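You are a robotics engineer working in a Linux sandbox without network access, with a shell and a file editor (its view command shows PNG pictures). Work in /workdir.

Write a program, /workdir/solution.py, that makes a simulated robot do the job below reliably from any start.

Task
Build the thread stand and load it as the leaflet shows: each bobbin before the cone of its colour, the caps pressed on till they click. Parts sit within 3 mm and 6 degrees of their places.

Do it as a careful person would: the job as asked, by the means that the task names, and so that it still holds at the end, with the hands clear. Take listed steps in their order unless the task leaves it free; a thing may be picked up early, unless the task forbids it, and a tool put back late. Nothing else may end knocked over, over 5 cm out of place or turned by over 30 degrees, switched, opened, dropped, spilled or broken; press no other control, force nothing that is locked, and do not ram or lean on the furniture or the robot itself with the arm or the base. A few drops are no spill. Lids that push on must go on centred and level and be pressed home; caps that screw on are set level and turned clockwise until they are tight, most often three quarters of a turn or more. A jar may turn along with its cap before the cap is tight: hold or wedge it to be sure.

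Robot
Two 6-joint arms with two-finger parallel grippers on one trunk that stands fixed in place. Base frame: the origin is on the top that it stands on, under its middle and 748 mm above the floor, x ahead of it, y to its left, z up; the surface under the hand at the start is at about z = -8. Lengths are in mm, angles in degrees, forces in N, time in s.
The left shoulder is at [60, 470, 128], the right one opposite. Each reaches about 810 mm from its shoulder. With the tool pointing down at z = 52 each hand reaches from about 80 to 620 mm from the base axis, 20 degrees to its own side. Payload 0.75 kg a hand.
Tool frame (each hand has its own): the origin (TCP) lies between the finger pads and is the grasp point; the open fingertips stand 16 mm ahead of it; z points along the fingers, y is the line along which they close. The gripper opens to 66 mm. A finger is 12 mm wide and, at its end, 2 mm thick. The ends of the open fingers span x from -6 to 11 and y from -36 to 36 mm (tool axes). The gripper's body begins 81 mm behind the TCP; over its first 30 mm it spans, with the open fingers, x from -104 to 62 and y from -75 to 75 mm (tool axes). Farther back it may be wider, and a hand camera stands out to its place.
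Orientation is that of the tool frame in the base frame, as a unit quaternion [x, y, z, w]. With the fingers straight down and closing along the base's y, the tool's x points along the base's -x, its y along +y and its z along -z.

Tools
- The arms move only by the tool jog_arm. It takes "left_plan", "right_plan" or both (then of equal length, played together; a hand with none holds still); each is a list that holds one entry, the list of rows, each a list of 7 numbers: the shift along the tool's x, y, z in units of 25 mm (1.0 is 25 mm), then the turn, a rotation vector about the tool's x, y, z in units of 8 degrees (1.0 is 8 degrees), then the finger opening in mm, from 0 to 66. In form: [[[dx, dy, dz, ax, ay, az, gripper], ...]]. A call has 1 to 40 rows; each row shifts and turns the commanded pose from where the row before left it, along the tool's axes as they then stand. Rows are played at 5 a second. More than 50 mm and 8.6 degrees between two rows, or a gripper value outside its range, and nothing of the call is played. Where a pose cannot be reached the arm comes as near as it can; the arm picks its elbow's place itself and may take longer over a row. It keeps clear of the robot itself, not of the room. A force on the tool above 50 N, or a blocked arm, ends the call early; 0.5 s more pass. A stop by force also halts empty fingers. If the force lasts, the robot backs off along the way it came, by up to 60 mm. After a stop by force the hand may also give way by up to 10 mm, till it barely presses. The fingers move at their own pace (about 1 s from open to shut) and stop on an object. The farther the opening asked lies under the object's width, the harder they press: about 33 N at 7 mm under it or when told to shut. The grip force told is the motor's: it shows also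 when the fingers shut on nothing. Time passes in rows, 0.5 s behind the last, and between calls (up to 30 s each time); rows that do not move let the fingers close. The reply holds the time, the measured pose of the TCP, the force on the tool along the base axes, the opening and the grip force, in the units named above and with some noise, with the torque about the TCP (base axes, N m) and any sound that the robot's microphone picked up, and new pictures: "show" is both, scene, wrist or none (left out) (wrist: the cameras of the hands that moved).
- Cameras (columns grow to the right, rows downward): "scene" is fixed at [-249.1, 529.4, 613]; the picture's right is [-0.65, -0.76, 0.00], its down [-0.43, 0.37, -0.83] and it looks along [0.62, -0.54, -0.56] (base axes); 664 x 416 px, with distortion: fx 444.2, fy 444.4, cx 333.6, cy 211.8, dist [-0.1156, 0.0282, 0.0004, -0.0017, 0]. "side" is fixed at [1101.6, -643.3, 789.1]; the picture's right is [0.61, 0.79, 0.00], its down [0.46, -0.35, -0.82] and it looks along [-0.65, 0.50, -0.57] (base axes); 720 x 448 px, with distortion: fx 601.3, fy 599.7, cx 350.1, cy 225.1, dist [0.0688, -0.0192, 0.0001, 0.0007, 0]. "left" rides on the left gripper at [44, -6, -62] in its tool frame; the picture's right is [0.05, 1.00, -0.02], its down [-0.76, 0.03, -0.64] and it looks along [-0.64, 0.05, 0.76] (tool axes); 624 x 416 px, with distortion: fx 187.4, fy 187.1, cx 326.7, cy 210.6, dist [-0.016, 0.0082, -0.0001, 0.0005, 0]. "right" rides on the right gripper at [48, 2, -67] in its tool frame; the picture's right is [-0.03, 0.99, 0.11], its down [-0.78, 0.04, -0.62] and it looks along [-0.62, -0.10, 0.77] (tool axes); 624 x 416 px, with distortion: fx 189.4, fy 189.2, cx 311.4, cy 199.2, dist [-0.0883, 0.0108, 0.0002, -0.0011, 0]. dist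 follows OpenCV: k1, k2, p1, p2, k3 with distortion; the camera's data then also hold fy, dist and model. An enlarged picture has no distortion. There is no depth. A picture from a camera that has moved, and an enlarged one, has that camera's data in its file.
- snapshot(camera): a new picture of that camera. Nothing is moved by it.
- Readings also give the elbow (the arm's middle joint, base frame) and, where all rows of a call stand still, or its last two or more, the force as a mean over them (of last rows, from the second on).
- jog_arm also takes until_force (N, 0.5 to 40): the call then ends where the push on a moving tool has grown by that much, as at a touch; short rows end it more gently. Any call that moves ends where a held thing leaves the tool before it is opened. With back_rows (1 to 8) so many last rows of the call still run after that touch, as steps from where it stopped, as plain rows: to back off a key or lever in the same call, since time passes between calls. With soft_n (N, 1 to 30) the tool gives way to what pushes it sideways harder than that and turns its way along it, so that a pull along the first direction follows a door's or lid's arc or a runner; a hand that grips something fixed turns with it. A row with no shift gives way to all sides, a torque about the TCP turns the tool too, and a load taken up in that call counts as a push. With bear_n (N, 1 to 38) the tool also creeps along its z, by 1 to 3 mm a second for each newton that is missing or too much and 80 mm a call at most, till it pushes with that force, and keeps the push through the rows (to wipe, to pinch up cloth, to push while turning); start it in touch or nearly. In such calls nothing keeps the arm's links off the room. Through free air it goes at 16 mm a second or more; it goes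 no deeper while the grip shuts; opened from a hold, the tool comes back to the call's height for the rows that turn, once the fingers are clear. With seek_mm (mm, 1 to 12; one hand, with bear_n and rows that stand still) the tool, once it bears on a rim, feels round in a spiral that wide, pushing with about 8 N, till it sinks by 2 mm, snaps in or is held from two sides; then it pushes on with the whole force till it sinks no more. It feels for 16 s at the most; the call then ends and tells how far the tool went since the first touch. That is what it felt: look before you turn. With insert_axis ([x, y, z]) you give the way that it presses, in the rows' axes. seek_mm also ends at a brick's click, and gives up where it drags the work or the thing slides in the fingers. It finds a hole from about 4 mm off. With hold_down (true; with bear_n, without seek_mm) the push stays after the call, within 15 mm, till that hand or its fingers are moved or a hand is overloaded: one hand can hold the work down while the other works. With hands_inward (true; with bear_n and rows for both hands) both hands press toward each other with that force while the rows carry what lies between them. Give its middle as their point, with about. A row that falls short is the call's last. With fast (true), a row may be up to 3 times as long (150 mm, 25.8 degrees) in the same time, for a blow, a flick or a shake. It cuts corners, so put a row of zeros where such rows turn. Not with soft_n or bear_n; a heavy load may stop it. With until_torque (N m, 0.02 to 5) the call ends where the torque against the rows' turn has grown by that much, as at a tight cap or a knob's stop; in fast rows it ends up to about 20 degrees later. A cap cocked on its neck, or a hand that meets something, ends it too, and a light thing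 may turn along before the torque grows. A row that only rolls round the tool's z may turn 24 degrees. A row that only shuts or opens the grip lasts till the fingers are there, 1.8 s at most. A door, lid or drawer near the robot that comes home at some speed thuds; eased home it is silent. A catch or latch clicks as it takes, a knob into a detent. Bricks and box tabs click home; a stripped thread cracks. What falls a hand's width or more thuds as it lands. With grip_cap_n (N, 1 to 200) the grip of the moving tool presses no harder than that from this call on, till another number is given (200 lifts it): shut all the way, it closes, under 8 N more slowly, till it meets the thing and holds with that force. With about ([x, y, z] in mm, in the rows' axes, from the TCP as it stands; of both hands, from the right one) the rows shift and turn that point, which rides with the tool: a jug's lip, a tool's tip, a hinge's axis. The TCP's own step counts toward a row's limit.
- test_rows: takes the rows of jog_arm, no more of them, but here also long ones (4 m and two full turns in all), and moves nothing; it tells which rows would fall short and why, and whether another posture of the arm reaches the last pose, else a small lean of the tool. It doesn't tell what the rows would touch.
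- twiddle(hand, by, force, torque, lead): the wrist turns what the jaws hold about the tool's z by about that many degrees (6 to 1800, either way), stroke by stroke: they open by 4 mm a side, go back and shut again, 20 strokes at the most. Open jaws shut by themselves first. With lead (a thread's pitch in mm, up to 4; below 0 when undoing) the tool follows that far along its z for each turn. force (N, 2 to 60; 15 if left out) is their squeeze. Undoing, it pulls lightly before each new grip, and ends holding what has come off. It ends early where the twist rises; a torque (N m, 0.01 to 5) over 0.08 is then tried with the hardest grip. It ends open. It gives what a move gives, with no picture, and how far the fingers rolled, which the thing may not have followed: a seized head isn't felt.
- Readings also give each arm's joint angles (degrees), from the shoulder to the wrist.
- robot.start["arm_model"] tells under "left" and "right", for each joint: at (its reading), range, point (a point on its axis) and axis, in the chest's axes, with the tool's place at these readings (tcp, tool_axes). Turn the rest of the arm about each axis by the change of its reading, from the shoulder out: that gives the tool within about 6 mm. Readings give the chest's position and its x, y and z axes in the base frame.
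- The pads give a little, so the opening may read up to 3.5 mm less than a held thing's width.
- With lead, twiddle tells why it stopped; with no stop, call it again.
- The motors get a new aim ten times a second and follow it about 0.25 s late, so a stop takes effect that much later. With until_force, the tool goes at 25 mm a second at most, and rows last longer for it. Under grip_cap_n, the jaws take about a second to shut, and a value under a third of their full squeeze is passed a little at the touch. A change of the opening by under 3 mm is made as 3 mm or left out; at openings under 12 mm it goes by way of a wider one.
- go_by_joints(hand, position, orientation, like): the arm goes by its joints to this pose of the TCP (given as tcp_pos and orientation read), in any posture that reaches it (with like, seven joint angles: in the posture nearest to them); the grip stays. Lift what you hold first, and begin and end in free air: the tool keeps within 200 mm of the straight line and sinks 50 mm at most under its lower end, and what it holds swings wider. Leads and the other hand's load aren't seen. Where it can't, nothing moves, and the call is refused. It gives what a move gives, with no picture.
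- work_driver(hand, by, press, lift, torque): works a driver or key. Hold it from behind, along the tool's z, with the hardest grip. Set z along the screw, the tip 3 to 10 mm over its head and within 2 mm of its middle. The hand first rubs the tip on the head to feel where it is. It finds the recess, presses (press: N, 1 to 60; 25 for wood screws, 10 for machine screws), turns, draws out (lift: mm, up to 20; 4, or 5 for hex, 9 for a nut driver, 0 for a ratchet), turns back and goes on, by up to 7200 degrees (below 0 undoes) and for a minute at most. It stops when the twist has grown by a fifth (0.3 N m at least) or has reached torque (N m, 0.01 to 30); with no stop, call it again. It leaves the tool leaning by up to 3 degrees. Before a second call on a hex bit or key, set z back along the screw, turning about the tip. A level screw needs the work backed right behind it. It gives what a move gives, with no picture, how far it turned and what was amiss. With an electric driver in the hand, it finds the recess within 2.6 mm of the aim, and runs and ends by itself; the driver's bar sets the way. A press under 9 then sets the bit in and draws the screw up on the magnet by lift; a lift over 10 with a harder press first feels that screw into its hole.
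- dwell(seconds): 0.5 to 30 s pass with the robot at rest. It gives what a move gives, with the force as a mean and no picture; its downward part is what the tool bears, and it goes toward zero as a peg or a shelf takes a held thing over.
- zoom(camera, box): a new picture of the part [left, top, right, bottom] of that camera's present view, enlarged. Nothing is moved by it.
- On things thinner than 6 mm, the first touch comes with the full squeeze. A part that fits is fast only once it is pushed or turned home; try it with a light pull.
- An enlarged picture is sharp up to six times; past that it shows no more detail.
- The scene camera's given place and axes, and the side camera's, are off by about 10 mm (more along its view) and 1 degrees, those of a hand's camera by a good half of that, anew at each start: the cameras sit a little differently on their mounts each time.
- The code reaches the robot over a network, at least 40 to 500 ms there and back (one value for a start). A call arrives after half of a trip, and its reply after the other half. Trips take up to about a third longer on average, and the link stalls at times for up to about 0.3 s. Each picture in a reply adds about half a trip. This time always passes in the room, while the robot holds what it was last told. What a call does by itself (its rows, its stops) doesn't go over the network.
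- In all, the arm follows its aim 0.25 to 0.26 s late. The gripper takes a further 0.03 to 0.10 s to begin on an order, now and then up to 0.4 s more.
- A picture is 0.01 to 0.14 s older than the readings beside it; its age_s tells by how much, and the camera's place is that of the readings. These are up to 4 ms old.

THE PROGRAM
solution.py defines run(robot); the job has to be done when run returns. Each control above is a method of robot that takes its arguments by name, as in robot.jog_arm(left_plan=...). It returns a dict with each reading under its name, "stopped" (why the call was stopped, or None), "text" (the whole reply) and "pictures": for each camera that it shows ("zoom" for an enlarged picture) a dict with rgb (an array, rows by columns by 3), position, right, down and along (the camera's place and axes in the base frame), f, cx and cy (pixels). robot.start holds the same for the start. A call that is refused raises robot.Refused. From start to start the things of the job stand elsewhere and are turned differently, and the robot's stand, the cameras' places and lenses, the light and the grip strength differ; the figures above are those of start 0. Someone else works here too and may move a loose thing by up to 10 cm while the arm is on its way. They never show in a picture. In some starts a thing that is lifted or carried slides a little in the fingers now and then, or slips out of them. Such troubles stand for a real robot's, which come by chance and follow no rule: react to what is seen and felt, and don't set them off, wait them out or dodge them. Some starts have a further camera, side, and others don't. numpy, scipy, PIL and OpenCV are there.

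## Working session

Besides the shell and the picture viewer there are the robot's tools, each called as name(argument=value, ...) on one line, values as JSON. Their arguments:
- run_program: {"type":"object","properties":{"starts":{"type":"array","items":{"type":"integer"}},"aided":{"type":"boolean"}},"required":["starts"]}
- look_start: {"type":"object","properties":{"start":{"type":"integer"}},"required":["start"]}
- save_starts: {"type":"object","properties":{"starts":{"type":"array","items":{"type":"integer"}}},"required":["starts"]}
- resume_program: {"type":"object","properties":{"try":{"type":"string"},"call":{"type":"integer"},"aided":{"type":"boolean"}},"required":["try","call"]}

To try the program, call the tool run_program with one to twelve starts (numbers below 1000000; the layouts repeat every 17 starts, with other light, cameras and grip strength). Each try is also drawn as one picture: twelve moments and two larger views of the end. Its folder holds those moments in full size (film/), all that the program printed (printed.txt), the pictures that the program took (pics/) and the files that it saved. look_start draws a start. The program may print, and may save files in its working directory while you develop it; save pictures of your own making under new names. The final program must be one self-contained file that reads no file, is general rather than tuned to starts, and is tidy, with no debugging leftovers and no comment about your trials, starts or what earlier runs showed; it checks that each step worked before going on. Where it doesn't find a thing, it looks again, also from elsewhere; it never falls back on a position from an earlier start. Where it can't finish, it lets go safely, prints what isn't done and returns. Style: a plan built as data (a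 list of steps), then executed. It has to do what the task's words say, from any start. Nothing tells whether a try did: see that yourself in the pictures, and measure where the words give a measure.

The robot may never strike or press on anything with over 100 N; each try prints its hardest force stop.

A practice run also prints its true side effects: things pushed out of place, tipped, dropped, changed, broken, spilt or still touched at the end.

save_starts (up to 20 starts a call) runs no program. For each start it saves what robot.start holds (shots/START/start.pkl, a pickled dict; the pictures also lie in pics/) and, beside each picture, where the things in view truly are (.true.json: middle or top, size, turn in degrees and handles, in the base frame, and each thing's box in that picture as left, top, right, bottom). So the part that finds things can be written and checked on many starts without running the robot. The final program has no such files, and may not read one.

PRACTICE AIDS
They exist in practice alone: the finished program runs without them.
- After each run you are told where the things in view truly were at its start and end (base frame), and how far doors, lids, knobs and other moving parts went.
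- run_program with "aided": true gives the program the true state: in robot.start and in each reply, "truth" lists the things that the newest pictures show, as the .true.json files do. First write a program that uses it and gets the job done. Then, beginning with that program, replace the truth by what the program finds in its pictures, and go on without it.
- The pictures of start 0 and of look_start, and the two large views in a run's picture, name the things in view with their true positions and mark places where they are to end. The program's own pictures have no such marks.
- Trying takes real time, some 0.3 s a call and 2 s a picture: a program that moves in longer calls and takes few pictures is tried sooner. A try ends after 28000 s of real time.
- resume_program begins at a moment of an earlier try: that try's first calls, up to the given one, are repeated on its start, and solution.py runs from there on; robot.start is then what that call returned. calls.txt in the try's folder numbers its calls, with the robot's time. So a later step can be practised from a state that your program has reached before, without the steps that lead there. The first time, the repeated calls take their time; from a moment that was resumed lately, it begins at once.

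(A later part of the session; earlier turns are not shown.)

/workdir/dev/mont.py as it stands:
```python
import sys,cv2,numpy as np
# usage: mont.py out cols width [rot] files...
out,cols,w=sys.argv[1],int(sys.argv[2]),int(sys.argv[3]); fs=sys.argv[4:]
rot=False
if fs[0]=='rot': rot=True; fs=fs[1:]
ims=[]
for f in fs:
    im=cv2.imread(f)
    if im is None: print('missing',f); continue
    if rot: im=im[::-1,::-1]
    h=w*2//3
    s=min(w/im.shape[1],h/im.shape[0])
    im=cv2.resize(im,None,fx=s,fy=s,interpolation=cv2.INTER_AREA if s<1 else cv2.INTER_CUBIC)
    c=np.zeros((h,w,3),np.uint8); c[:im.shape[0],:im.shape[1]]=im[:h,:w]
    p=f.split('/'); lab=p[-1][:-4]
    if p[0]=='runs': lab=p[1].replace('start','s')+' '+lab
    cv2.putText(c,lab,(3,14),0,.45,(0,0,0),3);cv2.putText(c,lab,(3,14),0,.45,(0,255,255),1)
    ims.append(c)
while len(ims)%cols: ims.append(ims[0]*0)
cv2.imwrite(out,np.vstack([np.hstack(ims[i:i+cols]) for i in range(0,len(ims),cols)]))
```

View /tmp/m.png

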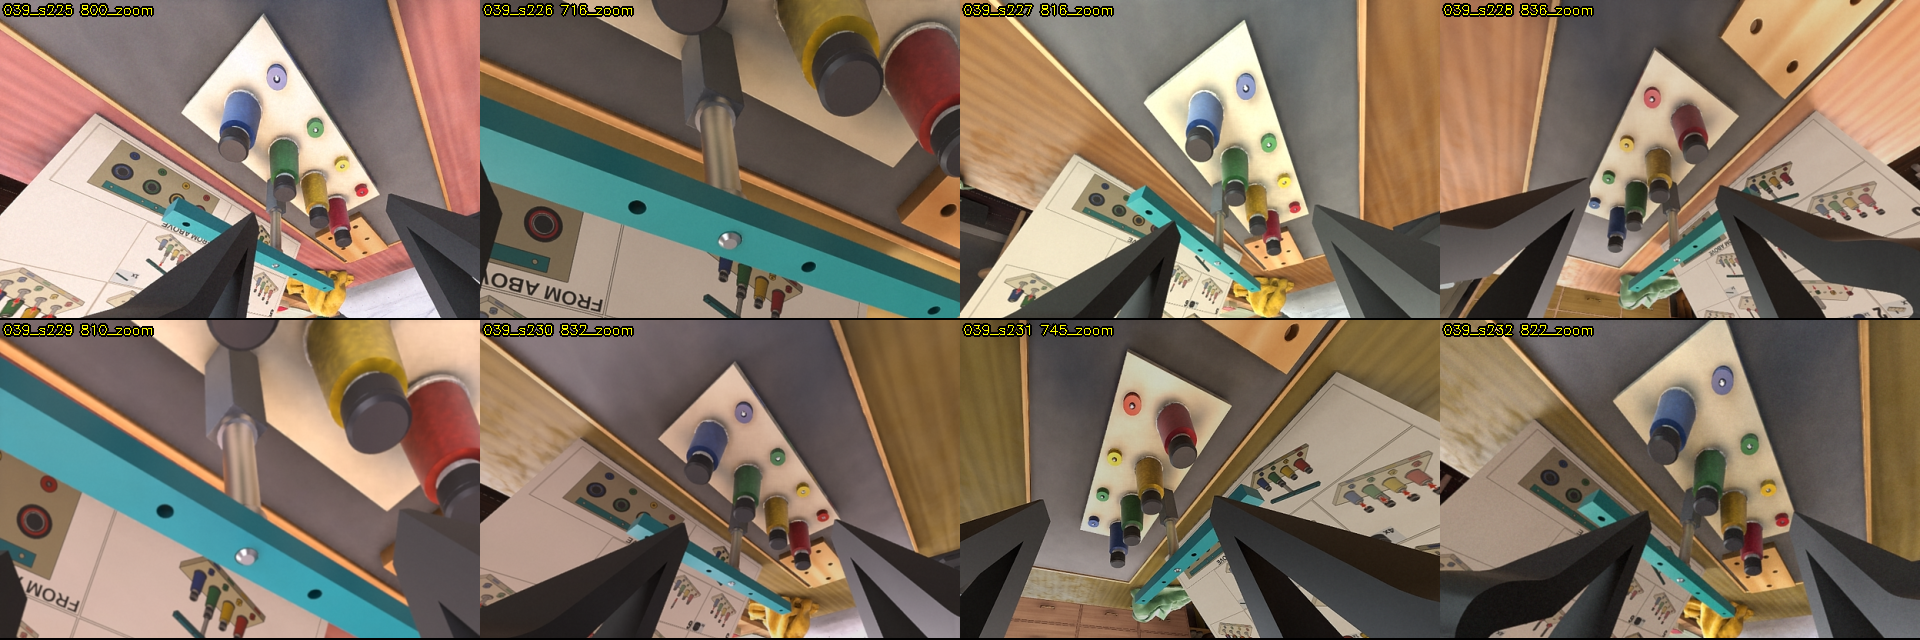

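View /workdir/runs/039_start229/film.png

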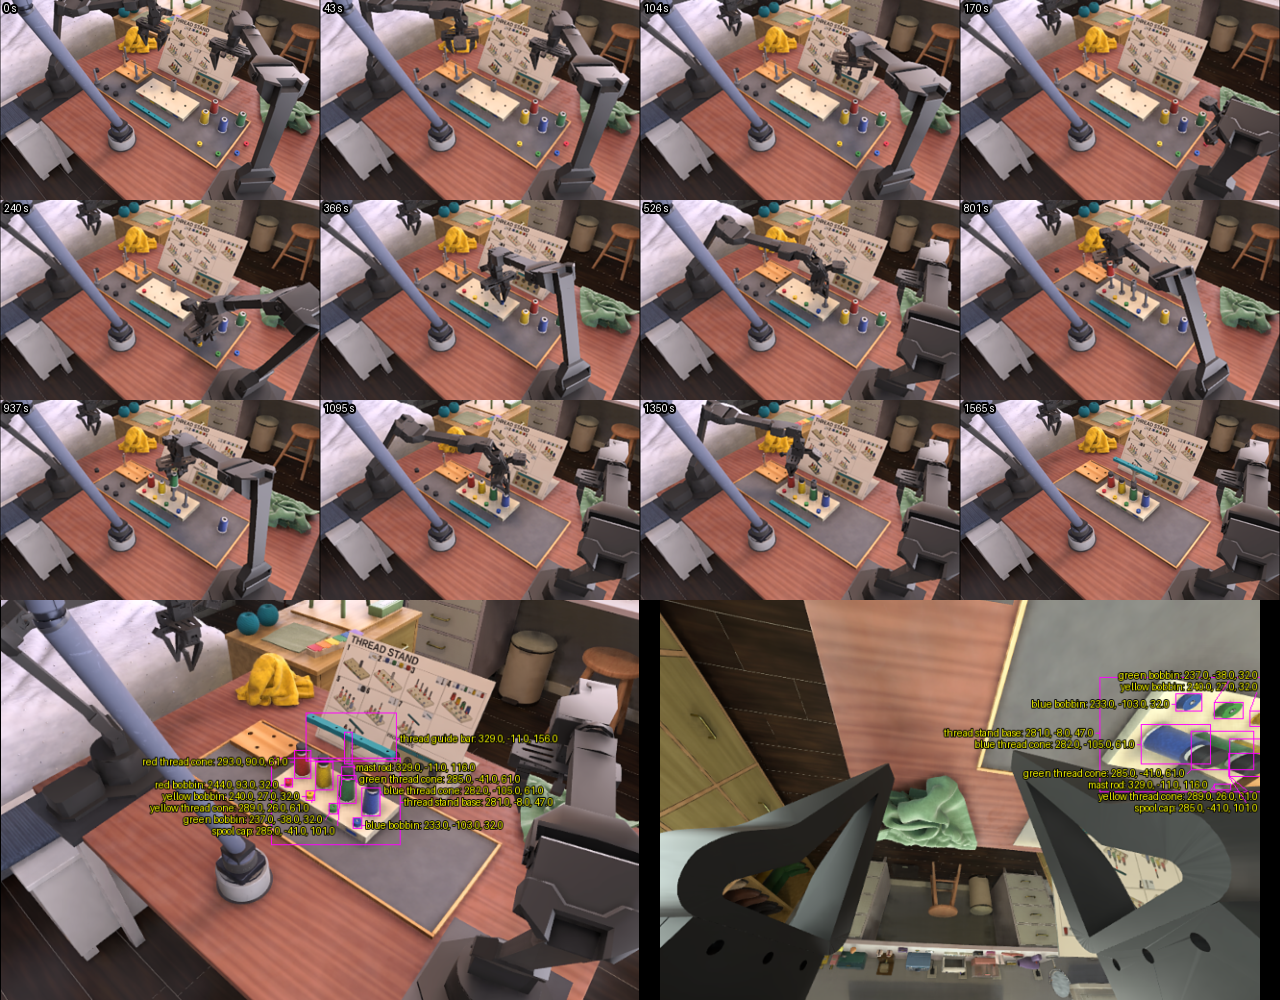

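run_program(starts=[233,234,235,236,237,238,239,240])

```text
start 233: the program ran to its end; ended at 1432 s after 747 calls; force stops 0; side effects: none; picture: runs/040_start233/film.png
truly, at the start (base frame, mm): thread stand base middle [296.0, -3.0, 43.0], turned -90.0 degrees; spool pin middle [304.0, 380.0, 42.0], turned -76.0 degrees; red thread cone middle [372.0, -210.0, 32.0], turned -90.0 degrees; red bobbin middle [511.0, -239.0, 0.0], turned 96.0 degrees; spool pin middle [495.0, 315.0, 6.0], turned -53.0 degrees; yellow thread cone middle [295.0, -210.0, 32.0], turned -90.0 degrees; yellow bobbin middle [155.0, -173.0, 6.0], turned -45.0 degrees; spool pin middle [311.0, 204.0, 49.0], turned 178.0 degrees; green thread cone middle [483.0, -294.0, 26.0], turned 177.0 degrees; green bobbin middle [210.0, -229.0, 6.0], turned -118.0 degrees; spool pin middle [373.0, 204.0, 49.0], turned 101.0 degrees; blue thread cone middle [349.0, -276.0, 32.0], turned 158.0 degrees; blue bobbin middle [346.0, -346.0, 6.0], turned 83.0 degrees; mast rod middle [343.0, 326.0, 50.0], turned 108.0 degrees; thread guide bar middle [175.0, -3.0, 7.0], turned -90.0 degrees; spool cap middle [239.0, 239.0, 9.0], turned -121.0 degrees
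truly, at the end (base frame, mm): thread stand base middle [296.0, -2.0, 43.0], turned -90.0 degrees; spool pin middle [303.0, 32.0, 55.0], turned -127.0 degrees; red thread cone middle [303.0, 100.0, 57.0], turned -66.0 degrees; red bobbin middle [253.0, 100.0, 27.0], turned 73.0 degrees; spool pin middle [303.0, 99.0, 55.0], turned 44.0 degrees; yellow thread cone middle [303.0, 33.0, 57.0], turned -81.0 degrees; yellow bobbin middle [253.0, 33.0, 27.0], turned 3.0 degrees; spool pin middle [302.0, -36.0, 55.0], turned 165.0 degrees; green thread cone middle [302.0, -35.0, 57.0], turned -147.0 degrees; green bobbin middle [252.0, -35.0, 27.0], turned -119.0 degrees; spool pin middle [301.0, -103.0, 55.0], turned 75.0 degrees; blue thread cone middle [301.0, -102.0, 57.0], turned -178.0 degrees; blue bobbin middle [251.0, -102.0, 27.0], turned 82.0 degrees; mast rod middle [347.0, -2.0, 115.0], turned 59.0 degrees; thread guide bar middle [347.0, -2.0, 155.0], turned -91.0 degrees; spool cap middle [301.0, -103.0, 99.0], turned -169.0 degrees
The stand is built and loaded.

start 234: the program ran to its end; ended at 1408 s after 738 calls; force stops 0; side effects: none; picture: runs/040_start234/film.png
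truly, at the start (base frame, mm): thread stand base middle [358.0, -33.0, 43.0], turned -94.0 degrees; spool pin middle [476.0, 349.0, 42.0], turned 164.0 degrees; red thread cone middle [415.0, -237.0, 33.0], turned -94.0 degrees; red bobbin middle [257.0, -358.0, 8.0], turned 39.0 degrees; spool pin middle [494.0, 211.0, 52.0], turned 173.0 degrees; yellow thread cone middle [341.0, -232.0, 33.0], turned -94.0 degrees; yellow bobbin middle [277.0, -245.0, 8.0], turned 15.0 degrees; spool pin middle [286.0, 155.0, 13.0], turned 46.0 degrees; green thread cone middle [535.0, -331.0, 27.0], turned 58.0 degrees; green bobbin middle [212.0, -353.0, 8.0], turned 127.0 degrees; spool pin middle [446.0, 161.0, 49.0], turned 87.0 degrees; blue thread cone middle [410.0, -336.0, 33.0], turned 132.0 degrees; blue bobbin middle [361.0, -346.0, 8.0], turned 120.0 degrees; mast rod middle [425.0, 281.0, 50.0], turned -86.0 degrees; thread guide bar middle [241.0, -24.0, 9.0], turned -94.0 degrees; spool cap middle [343.0, 345.0, 5.0], turned -175.0 degrees
truly, at the end (base frame, mm): thread stand base middle [358.0, -32.0, 43.0], turned -94.0 degrees; spool pin middle [367.0, -1.0, 55.0], turned 128.0 degrees; red thread cone middle [372.0, 65.0, 57.0], turned -59.0 degrees; red bobbin middle [323.0, 69.0, 28.0], turned 48.0 degrees; spool pin middle [357.0, -130.0, 55.0], turned 132.0 degrees; yellow thread cone middle [367.0, 0.0, 57.0], turned -80.0 degrees; yellow bobbin middle [318.0, 4.0, 28.0], turned 35.0 degrees; spool pin middle [372.0, 64.0, 55.0], turned -13.0 degrees; green thread cone middle [362.0, -64.0, 57.0], turned 99.0 degrees; green bobbin middle [314.0, -61.0, 28.0], turned 123.0 degrees; spool pin middle [362.0, -65.0, 55.0], turned 70.0 degrees; blue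 thread cone middle [357.0, -129.0, 57.0], turned 151.0 degrees; blue bobbin middle [308.0, -127.0, 28.0], turned 167.0 degrees; mast rod middle [407.0, -36.0, 113.0], turned -115.0 degrees; thread guide bar middle [407.0, -36.0, 152.0], turned -95.0 degrees; spool cap middle [372.0, 64.0, 97.0], turned -153.0 degrees
The stand is built and loaded.

start 235: the program ran to its end; ended at 1279 s after 754 calls; force stops 0; side effects: none; picture: runs/040_start235/film.png
truly, at the start (base frame, mm): thread stand base middle [352.0, -8.0, 43.0], turned -83.0 degrees; spool pin middle [485.0, 345.0, 6.0], turned -97.0 degrees; red thread cone middle [455.0, -209.0, 32.0], turned -83.0 degrees; red bobbin middle [440.0, -391.0, 0.0], turned 172.0 degrees; spool pin middle [398.0, 274.0, 50.0], turned -165.0 degrees; yellow thread cone middle [377.0, -218.0, 32.0], turned -83.0 degrees; yellow bobbin middle [602.0, -244.0, 0.0], turned -65.0 degrees; spool pin middle [342.0, 203.0, 50.0], turned -87.0 degrees; green thread cone middle [374.0, -302.0, 32.0], turned 81.0 degrees; green bobbin middle [485.0, -249.0, 6.0], turned 28.0 degrees; spool pin middle [405.0, 211.0, 50.0], turned -177.0 degrees; blue thread cone middle [473.0, -308.0, 32.0], turned 151.0 degrees; blue bobbin middle [375.0, -346.0, 6.0], turned -174.0 degrees; mast rod middle [359.0, 331.0, 51.0], turned 62.0 degrees; thread guide bar middle [230.0, -23.0, 7.0], turned -83.0 degrees; spool cap middle [266.0, 396.0, 3.0], turned -137.0 degrees
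truly, at the end (base frame, mm): thread stand base middle [353.0, -8.0, 43.0], turned -83.0 degrees; spool pin middle [347.0, 95.0, 56.0], turned -149.0 degrees; red thread cone middle [348.0, 96.0, 58.0], turned -76.0 degrees; red bobbin middle [296.0, 90.0, 27.0], turned 156.0 degrees; spool pin middle [355.0, 27.0, 56.0], turned -180.0 degrees; yellow thread cone middle [356.0, 28.0, 58.0], turned -63.0 degrees; yellow bobbin middle [304.0, 22.0, 27.0], turned -21.0 degrees; spool pin middle [371.0, -110.0, 56.0], turned -79.0 degrees; green thread cone middle [363.0, -40.0, 58.0], turned 112.0 degrees; green bobbin middle [312.0, -47.0, 27.0], turned 131.0 degrees; spool pin middle [363.0, -41.0, 56.0], turned 155.0 degrees; blue thread cone middle [371.0, -110.0, 58.0], turned 169.0 degrees; blue bobbin middle [320.0, -115.0, 27.0], turned 168.0 degrees; mast rod middle [403.0, -2.0, 117.0], turned 59.0 degrees; thread guide bar middle [403.0, -2.0, 158.0], turned -84.0 degrees; spool cap middle [355.0, 27.0, 101.0], turned -164.0 degrees
The stand is built and loaded.

start 236: the program ran to its end; ended at 1277 s after 766 calls; force stops 0; side effects: none; picture: runs/040_start236/film.png
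truly, at the start (base frame, mm): thread stand base middle [373.0, 96.0, 47.0], turned -87.0 degrees; spool pin middle [208.0, 416.0, 52.0], turned -82.0 degrees; red thread cone middle [460.0, -106.0, 37.0], turned -87.0 degrees; red bobbin middle [465.0, -165.0, 11.0], turned 26.0 degrees; spool pin middle [466.0, 485.0, 46.0], turned -92.0 degrees; yellow thread cone middle [383.0, -110.0, 37.0], turned -87.0 degrees; yellow bobbin middle [293.0, -99.0, 11.0], turned -37.0 degrees; spool pin middle [375.0, 304.0, 54.0], turned 6.0 degrees; green thread cone middle [382.0, -179.0, 37.0], turned 61.0 degrees; green bobbin middle [368.0, -244.0, 11.0], turned 42.0 degrees; spool pin middle [437.0, 307.0, 54.0], turned -136.0 degrees; blue thread cone middle [294.0, -242.0, 37.0], turned 141.0 degrees; blue bobbin middle [405.0, -289.0, 5.0], turned 100.0 degrees; mast rod middle [400.0, 427.0, 55.0], turned 90.0 degrees; thread guide bar middle [252.0, 89.0, 12.0], turned -87.0 degrees; spool cap middle [322.0, 484.0, 8.0], turned 33.0 degrees
truly, at the end (base frame, mm): thread stand base middle [374.0, 100.0, 47.0], turned -87.0 degrees; spool pin middle [375.0, 201.0, 60.0], turned -101.0 degrees; red thread cone middle [376.0, 201.0, 62.0], turned -47.0 degrees; red bobbin middle [325.0, 200.0, 32.0], turned -17.0 degrees; spool pin middle [385.0, -1.0, 60.0], turned -151.0 degrees; yellow thread cone middle [379.0, 133.0, 62.0], turned -39.0 degrees; yellow bobbin middle [328.0, 131.0, 32.0], turned -34.0 degrees; spool pin middle [378.0, 134.0, 60.0], turned -5.0 degrees; green thread cone middle [382.0, 68.0, 62.0], turned 65.0 degrees; green bobbin middle [332.0, 65.0, 32.0], turned 21.0 degrees; spool pin middle [382.0, 67.0, 60.0], turned -169.0 degrees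; blue thread cone middle [385.0, 0.0, 62.0], turned 143.0 degrees; blue bobbin middle [335.0, -2.0, 32.0], turned 90.0 degrees; mast rod middle [424.0, 103.0, 120.0], turned 71.0 degrees; thread guide bar middle [423.0, 103.0, 160.0], turned -87.0 degrees; spool cap middle [375.0, 201.0, 104.0], turned 40.0 degrees
Trying again, the blue cone at station 4: it is not where it was seen
The stand is built and loaded.

start 237: the program ran to its end; ended at 1468 s after 765 calls; force stops 0; side effects: none; picture: runs/040_start237/film.png
truly, at the start (base frame, mm): thread stand base middle [358.0, -13.0, 38.0], turned -86.0 degrees; spool pin middle [354.0, 249.0, 45.0], turned -138.0 degrees; red thread cone middle [444.0, -210.0, 28.0], turned -86.0 degrees; red bobbin middle [278.0, -278.0, 2.0], turned 3.0 degrees; spool pin middle [493.0, 309.0, 2.0], turned -73.0 degrees; yellow thread cone middle [369.0, -214.0, 28.0], turned -86.0 degrees; yellow bobbin middle [334.0, -348.0, 2.0], turned -129.0 degrees; spool pin middle [358.0, 189.0, 45.0], turned 48.0 degrees; green thread cone middle [439.0, -263.0, 28.0], turned 180.0 degrees; green bobbin middle [567.0, -263.0, -3.0], turned -44.0 degrees; spool pin middle [419.0, 192.0, 45.0], turned 54.0 degrees; blue thread cone middle [366.0, -318.0, 28.0], turned 138.0 degrees; blue bobbin middle [296.0, -241.0, 2.0], turned 100.0 degrees; mast rod middle [382.0, 309.0, 46.0], turned 32.0 degrees; thread guide bar middle [240.0, -21.0, 4.0], turned -86.0 degrees; spool cap middle [280.0, 385.0, 0.0], turned -125.0 degrees
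truly, at the end (base frame, mm): thread stand base middle [358.0, -13.0, 38.0], turned -86.0 degrees; spool pin middle [366.0, -46.0, 50.0], turned -159.0 degrees; red thread cone middle [358.0, 85.0, 52.0], turned -107.0 degrees; red bobbin middle [309.0, 83.0, 23.0], turned 6.0 degrees; spool pin middle [358.0, 86.0, 50.0], turned -129.0 degrees; yellow thread cone middle [361.0, 19.0, 52.0], turned -56.0 degrees; yellow bobbin middle [313.0, 17.0, 23.0], turned -139.0 degrees; spool pin middle [362.0, 20.0, 50.0], turned 40.0 degrees; green thread cone middle [366.0, -45.0, 52.0], turned -153.0 degrees; green bobbin middle [317.0, -48.0, 23.0], turned -6.0 degrees; spool pin middle [370.0, -111.0, 50.0], turned 66.0 degrees; blue thread cone middle [371.0, -110.0, 52.0], turned 165.0 degrees; blue bobbin middle [321.0, -113.0, 23.0], turned 103.0 degrees; mast rod middle [407.0, -10.0, 108.0], turned 11.0 degrees; thread guide bar middle [407.0, -10.0, 148.0], turned -87.0 degrees; spool cap middle [362.0, 20.0, 93.0], turned -158.0 degrees
The stand is built and loaded.

start 238: the program ran to its end; ended at 1234 s after 750 calls; force stops 0; side effects: none; picture: runs/040_start238/film.png
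truly, at the start (base frame, mm): thread stand base middle [318.0, -11.0, 40.0], turned -85.0 degrees; spool pin middle [274.0, 351.0, 50.0], turned -146.0 degrees; red thread cone middle [414.0, -211.0, 29.0], turned -85.0 degrees; red bobbin middle [262.0, -237.0, 3.0], turned -89.0 degrees; spool pin middle [403.0, 360.0, 50.0], turned -78.0 degrees; yellow thread cone middle [337.0, -218.0, 29.0], turned -85.0 degrees; yellow bobbin middle [287.0, -331.0, 3.0], turned -159.0 degrees; spool pin middle [313.0, 197.0, 47.0], turned 168.0 degrees; green thread cone middle [561.0, -265.0, 24.0], turned -138.0 degrees; green bobbin middle [212.0, -229.0, 3.0], turned -146.0 degrees; spool pin middle [376.0, 203.0, 47.0], turned -118.0 degrees; blue thread cone middle [427.0, -265.0, 29.0], turned -179.0 degrees; blue bobbin middle [417.0, -317.0, 3.0], turned 43.0 degrees; mast rod middle [334.0, 322.0, 48.0], turned -160.0 degrees; thread guide bar middle [198.0, -22.0, 4.0], turned -85.0 degrees; spool cap middle [160.0, 242.0, 7.0], turned 16.0 degrees
truly, at the end (base frame, mm): thread stand base middle [318.0, -11.0, 40.0], turned -85.0 degrees; spool pin middle [321.0, 24.0, 52.0], turned -178.0 degrees; red thread cone middle [315.0, 92.0, 54.0], turned -104.0 degrees; red bobbin middle [265.0, 87.0, 24.0], turned -86.0 degrees; spool pin middle [314.0, 91.0, 52.0], turned -121.0 degrees; yellow thread cone middle [322.0, 25.0, 54.0], turned -67.0 degrees; yellow bobbin middle [271.0, 19.0, 24.0], turned -130.0 degrees; spool pin middle [327.0, -44.0, 52.0], turned 148.0 degrees; green thread cone middle [328.0, -44.0, 54.0], turned -93.0 degrees; green bobbin middle [278.0, -48.0, 24.0], turned -139.0 degrees; spool pin middle [333.0, -112.0, 52.0], turned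 -148.0 degrees; blue thread cone middle [334.0, -111.0, 54.0], turned -160.0 degrees; blue bobbin middle [284.0, -116.0, 24.0], turned 73.0 degrees; mast rod middle [369.0, -6.0, 112.0], turned 156.0 degrees; thread guide bar middle [369.0, -6.0, 153.0], turned -85.0 degrees; spool cap middle [327.0, -44.0, 96.0], turned -15.0 degrees
The stand is built and loaded.

start 239: the program ran to its end; ended at 1336 s after 744 calls; force stops 0; side effects: none; picture: runs/040_start239/film.png
truly, at the start (base frame, mm): thread stand base middle [334.0, 4.0, 47.0], turned -84.0 degrees; spool pin middle [396.0, 380.0, 57.0], turned -102.0 degrees; red thread cone middle [431.0, -203.0, 36.0], turned 10.0 degrees; red bobbin middle [290.0, -400.0, 4.0], turned 60.0 degrees; spool pin middle [270.0, 351.0, 52.0], turned 154.0 degrees; yellow thread cone middle [357.0, -205.0, 36.0], turned -84.0 degrees; yellow bobbin middle [306.0, -342.0, 10.0], turned -148.0 degrees; spool pin middle [325.0, 215.0, 54.0], turned -80.0 degrees; green thread cone middle [396.0, -306.0, 36.0], turned 176.0 degrees; green bobbin middle [450.0, -252.0, 10.0], turned 109.0 degrees; spool pin middle [389.0, 222.0, 54.0], turned -143.0 degrees; blue thread cone middle [235.0, -321.0, 36.0], turned 111.0 degrees; blue bobbin middle [282.0, -286.0, 10.0], turned -70.0 degrees; mast rod middle [344.0, 342.0, 55.0], turned -39.0 degrees; thread guide bar middle [212.0, -9.0, 11.0], turned -84.0 degrees; spool cap middle [261.0, 216.0, 13.0], turned 55.0 degrees
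truly, at the end (base frame, mm): thread stand base middle [335.0, 4.0, 47.0], turned -84.0 degrees; spool pin middle [337.0, 39.0, 60.0], turned -145.0 degrees; red thread cone middle [330.0, 108.0, 62.0], turned -10.0 degrees; red bobbin middle [279.0, 102.0, 31.0], turned 90.0 degrees; spool pin middle [329.0, 107.0, 60.0], turned 139.0 degrees; yellow thread cone middle [337.0, 40.0, 62.0], turned -65.0 degrees; yellow bobbin middle [286.0, 34.0, 31.0], turned -154.0 degrees; spool pin middle [344.0, -29.0, 60.0], turned -98.0 degrees; green thread cone middle [345.0, -27.0, 62.0], turned -159.0 degrees; green bobbin middle [294.0, -34.0, 31.0], turned -138.0 degrees; spool pin middle [352.0, -97.0, 60.0], turned -147.0 degrees; blue thread cone middle [352.0, -96.0, 62.0], turned 128.0 degrees; blue bobbin middle [301.0, -102.0, 31.0], turned -46.0 degrees; mast rod middle [385.0, 10.0, 120.0], turned -64.0 degrees; thread guide bar middle [385.0, 10.0, 161.0], turned -84.0 degrees; spool cap middle [352.0, -97.0, 104.0], turned 137.0 degrees
The stand is built and loaded.

start 240: the program ran to its end; ended at 1344 s after 746 calls; force stops 0; side effects: none; picture: runs/040_start240/film.png
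truly, at the start (base frame, mm): thread stand base middle [367.0, 9.0, 41.0], turned -89.0 degrees; spool pin middle [360.0, 392.0, 41.0], turned 114.0 degrees; red thread cone middle [442.0, -190.0, 31.0], turned -89.0 degrees; red bobbin middle [246.0, -309.0, 6.0], turned 58.0 degrees; spool pin middle [476.0, 377.0, 41.0], turned -175.0 degrees; yellow thread cone middle [368.0, -191.0, 31.0], turned -89.0 degrees; yellow bobbin middle [362.0, -260.0, 6.0], turned 171.0 degrees; spool pin middle [378.0, 209.0, 48.0], turned -46.0 degrees; green thread cone middle [440.0, -299.0, 31.0], turned 120.0 degrees; green bobbin middle [276.0, -203.0, 6.0], turned -80.0 degrees; spool pin middle [438.0, 209.0, 48.0], turned -126.0 degrees; blue thread cone middle [569.0, -255.0, 26.0], turned 41.0 degrees; blue bobbin middle [283.0, -327.0, 6.0], turned 7.0 degrees; mast rod middle [407.0, 327.0, 49.0], turned 127.0 degrees; thread guide bar middle [250.0, 8.0, 7.0], turned -89.0 degrees; spool cap middle [309.0, 324.0, 9.0], turned -4.0 degrees
truly, at the end (base frame, mm): thread stand base middle [368.0, 11.0, 41.0], turned -90.0 degrees; spool pin middle [374.0, 44.0, 53.0], turned 79.0 degrees; red thread cone middle [374.0, 110.0, 55.0], turned -101.0 degrees; red bobbin middle [325.0, 109.0, 26.0], turned 122.0 degrees; spool pin middle [373.0, -21.0, 53.0], turned 136.0 degrees; yellow thread cone middle [374.0, 45.0, 55.0], turned -87.0 degrees; yellow bobbin middle [326.0, 44.0, 26.0], turned -165.0 degrees; spool pin middle [374.0, 109.0, 53.0], turned -57.0 degrees; green thread cone middle [373.0, -21.0, 55.0], turned 157.0 degrees; green bobbin middle [326.0, -21.0, 26.0], turned -80.0 degrees; spool pin middle [373.0, -86.0, 53.0], turned -152.0 degrees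; blue thread cone middle [374.0, -85.0, 55.0], turned 66.0 degrees; blue bobbin middle [325.0, -86.0, 26.0], turned 33.0 degrees; mast rod middle [416.0, 11.0, 111.0], turned 82.0 degrees; thread guide bar middle [416.0, 11.0, 150.0], turned -90.0 degrees; spool cap middle [373.0, -21.0, 96.0], turned -63.0 degrees
Trying again, the blue bobbin at station 4: it is not where it was seen
The stand is built and loaded.
```

```bash
cd /workdir; cmp solution.py runs/040_start240/solution.py && cmp solution.py runs/039_start225/solution.py && cmp solution.py dev/clean_039.txt && echo same; grep -il "no click" runs/039_*/printed.txt runs/040_*/printed.txt; F=""; for s in 233 234 235 236 237 238 239 240; do F="$F $(ls runs/040_start$s/pics/*.png | sort -V | tail -1)"; done; for s in 226 229; do F="$F $(ls runs/039_start$s/pics/*.png | sort -V | tail -3 | head -1)"; done; python3 dev/mont.py /tmp/m.png 4 480 $F
```

```text
same
```

View /tmp/m.png

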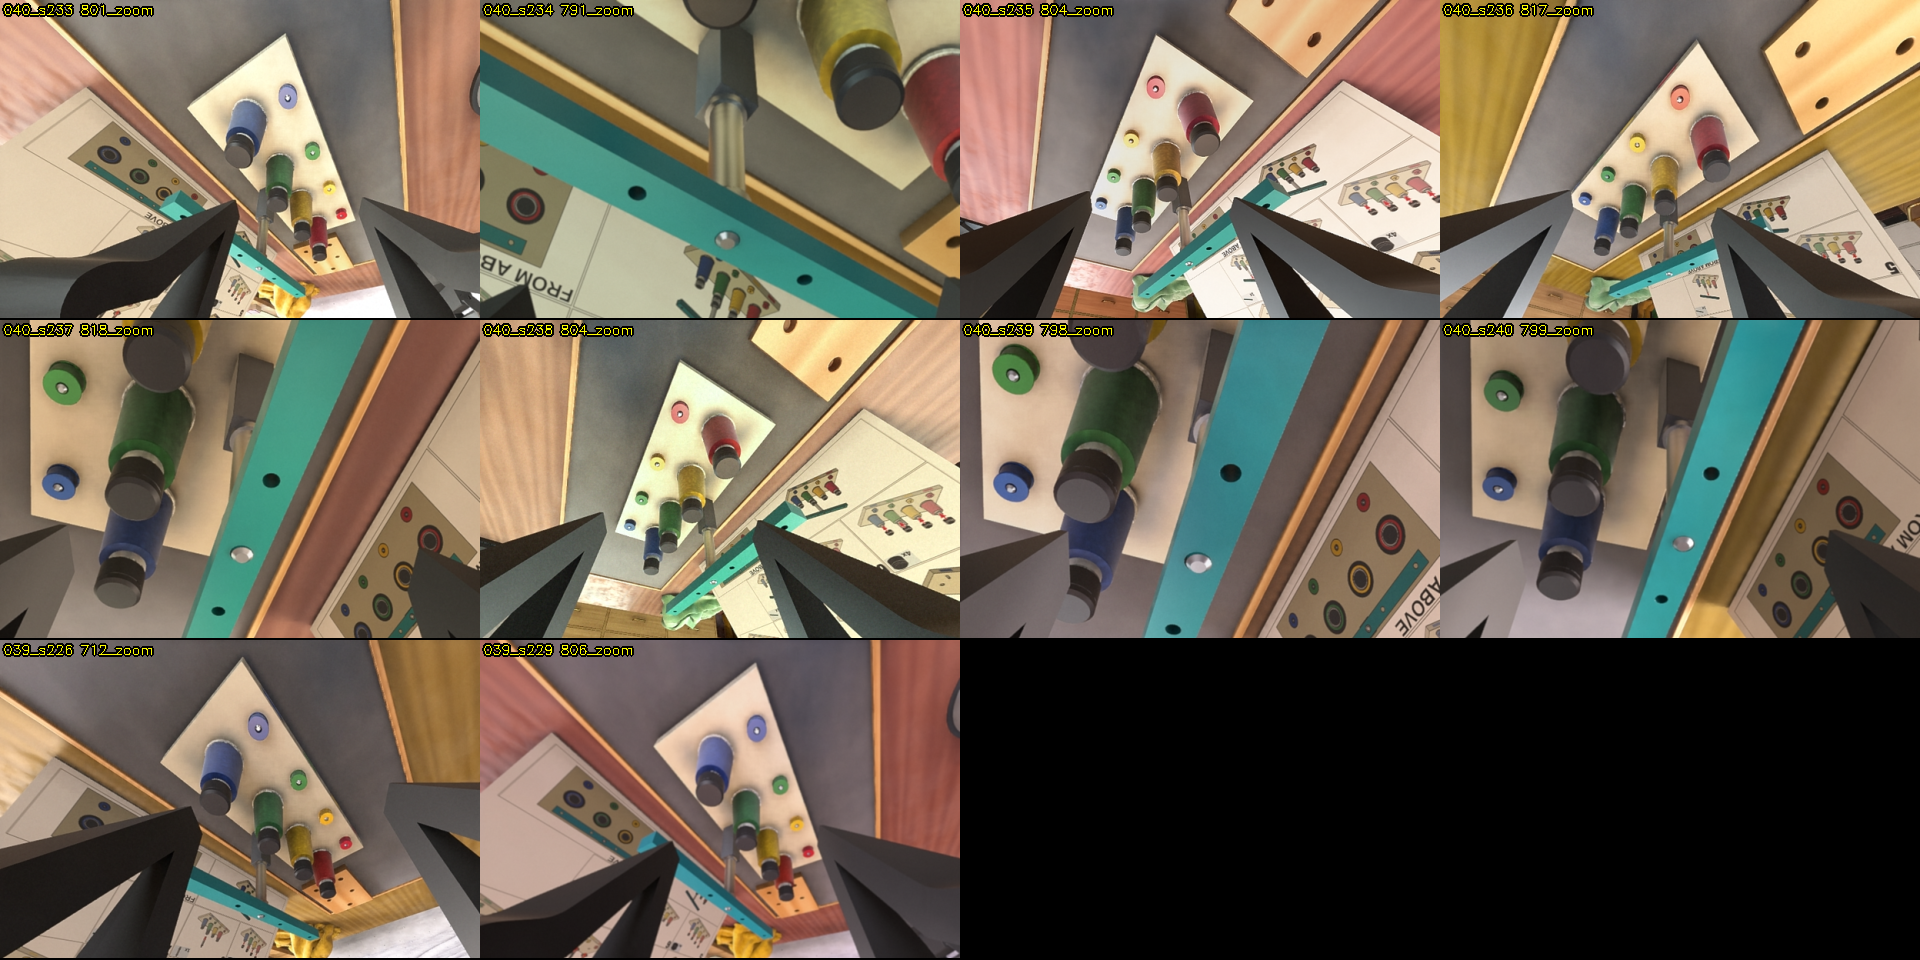

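```bash
cd /workdir; cmp solution.py runs/040_start240/solution.py && echo same; F=""; for s in 234 237 239 240; do F="$F $(ls runs/040_start$s/pics/*.png | sort -V | tail -3 | head -1)"; done; python3 dev/mont.py /tmp/m.png 2 600 $F; cat runs/039_*/printed.txt runs/040_*/printed.txt | sort | uniq -c
```

```text
same
     16 The stand is built and loaded.
      1 Trying again, the blue bobbin at station 4: it is not where it was seen
      1 Trying again, the blue cone at station 4: it is not where it was seen
      1 Trying again, the grey pin at station 4: stopped in row 8 (left hand): the held thing left the tool
      1 Trying again, the yellow cone at station 2: it is not where it was seen
```

View /tmp/m.png

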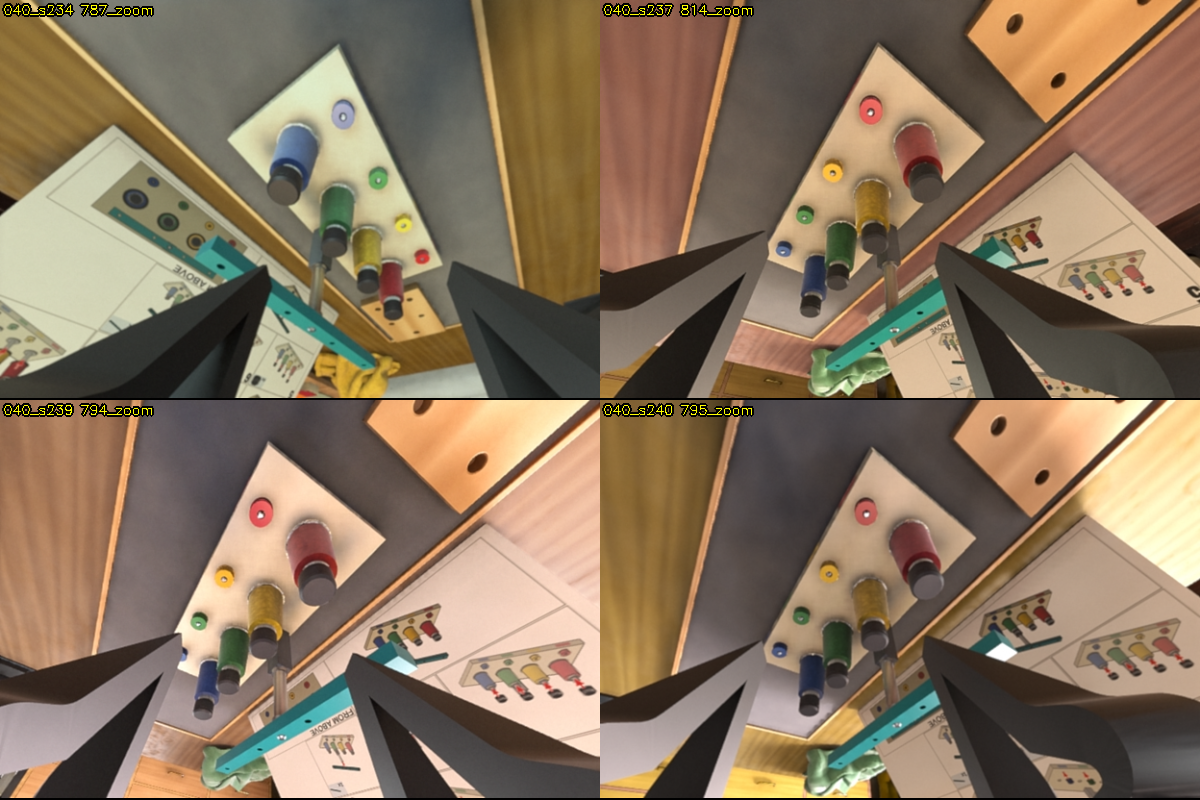

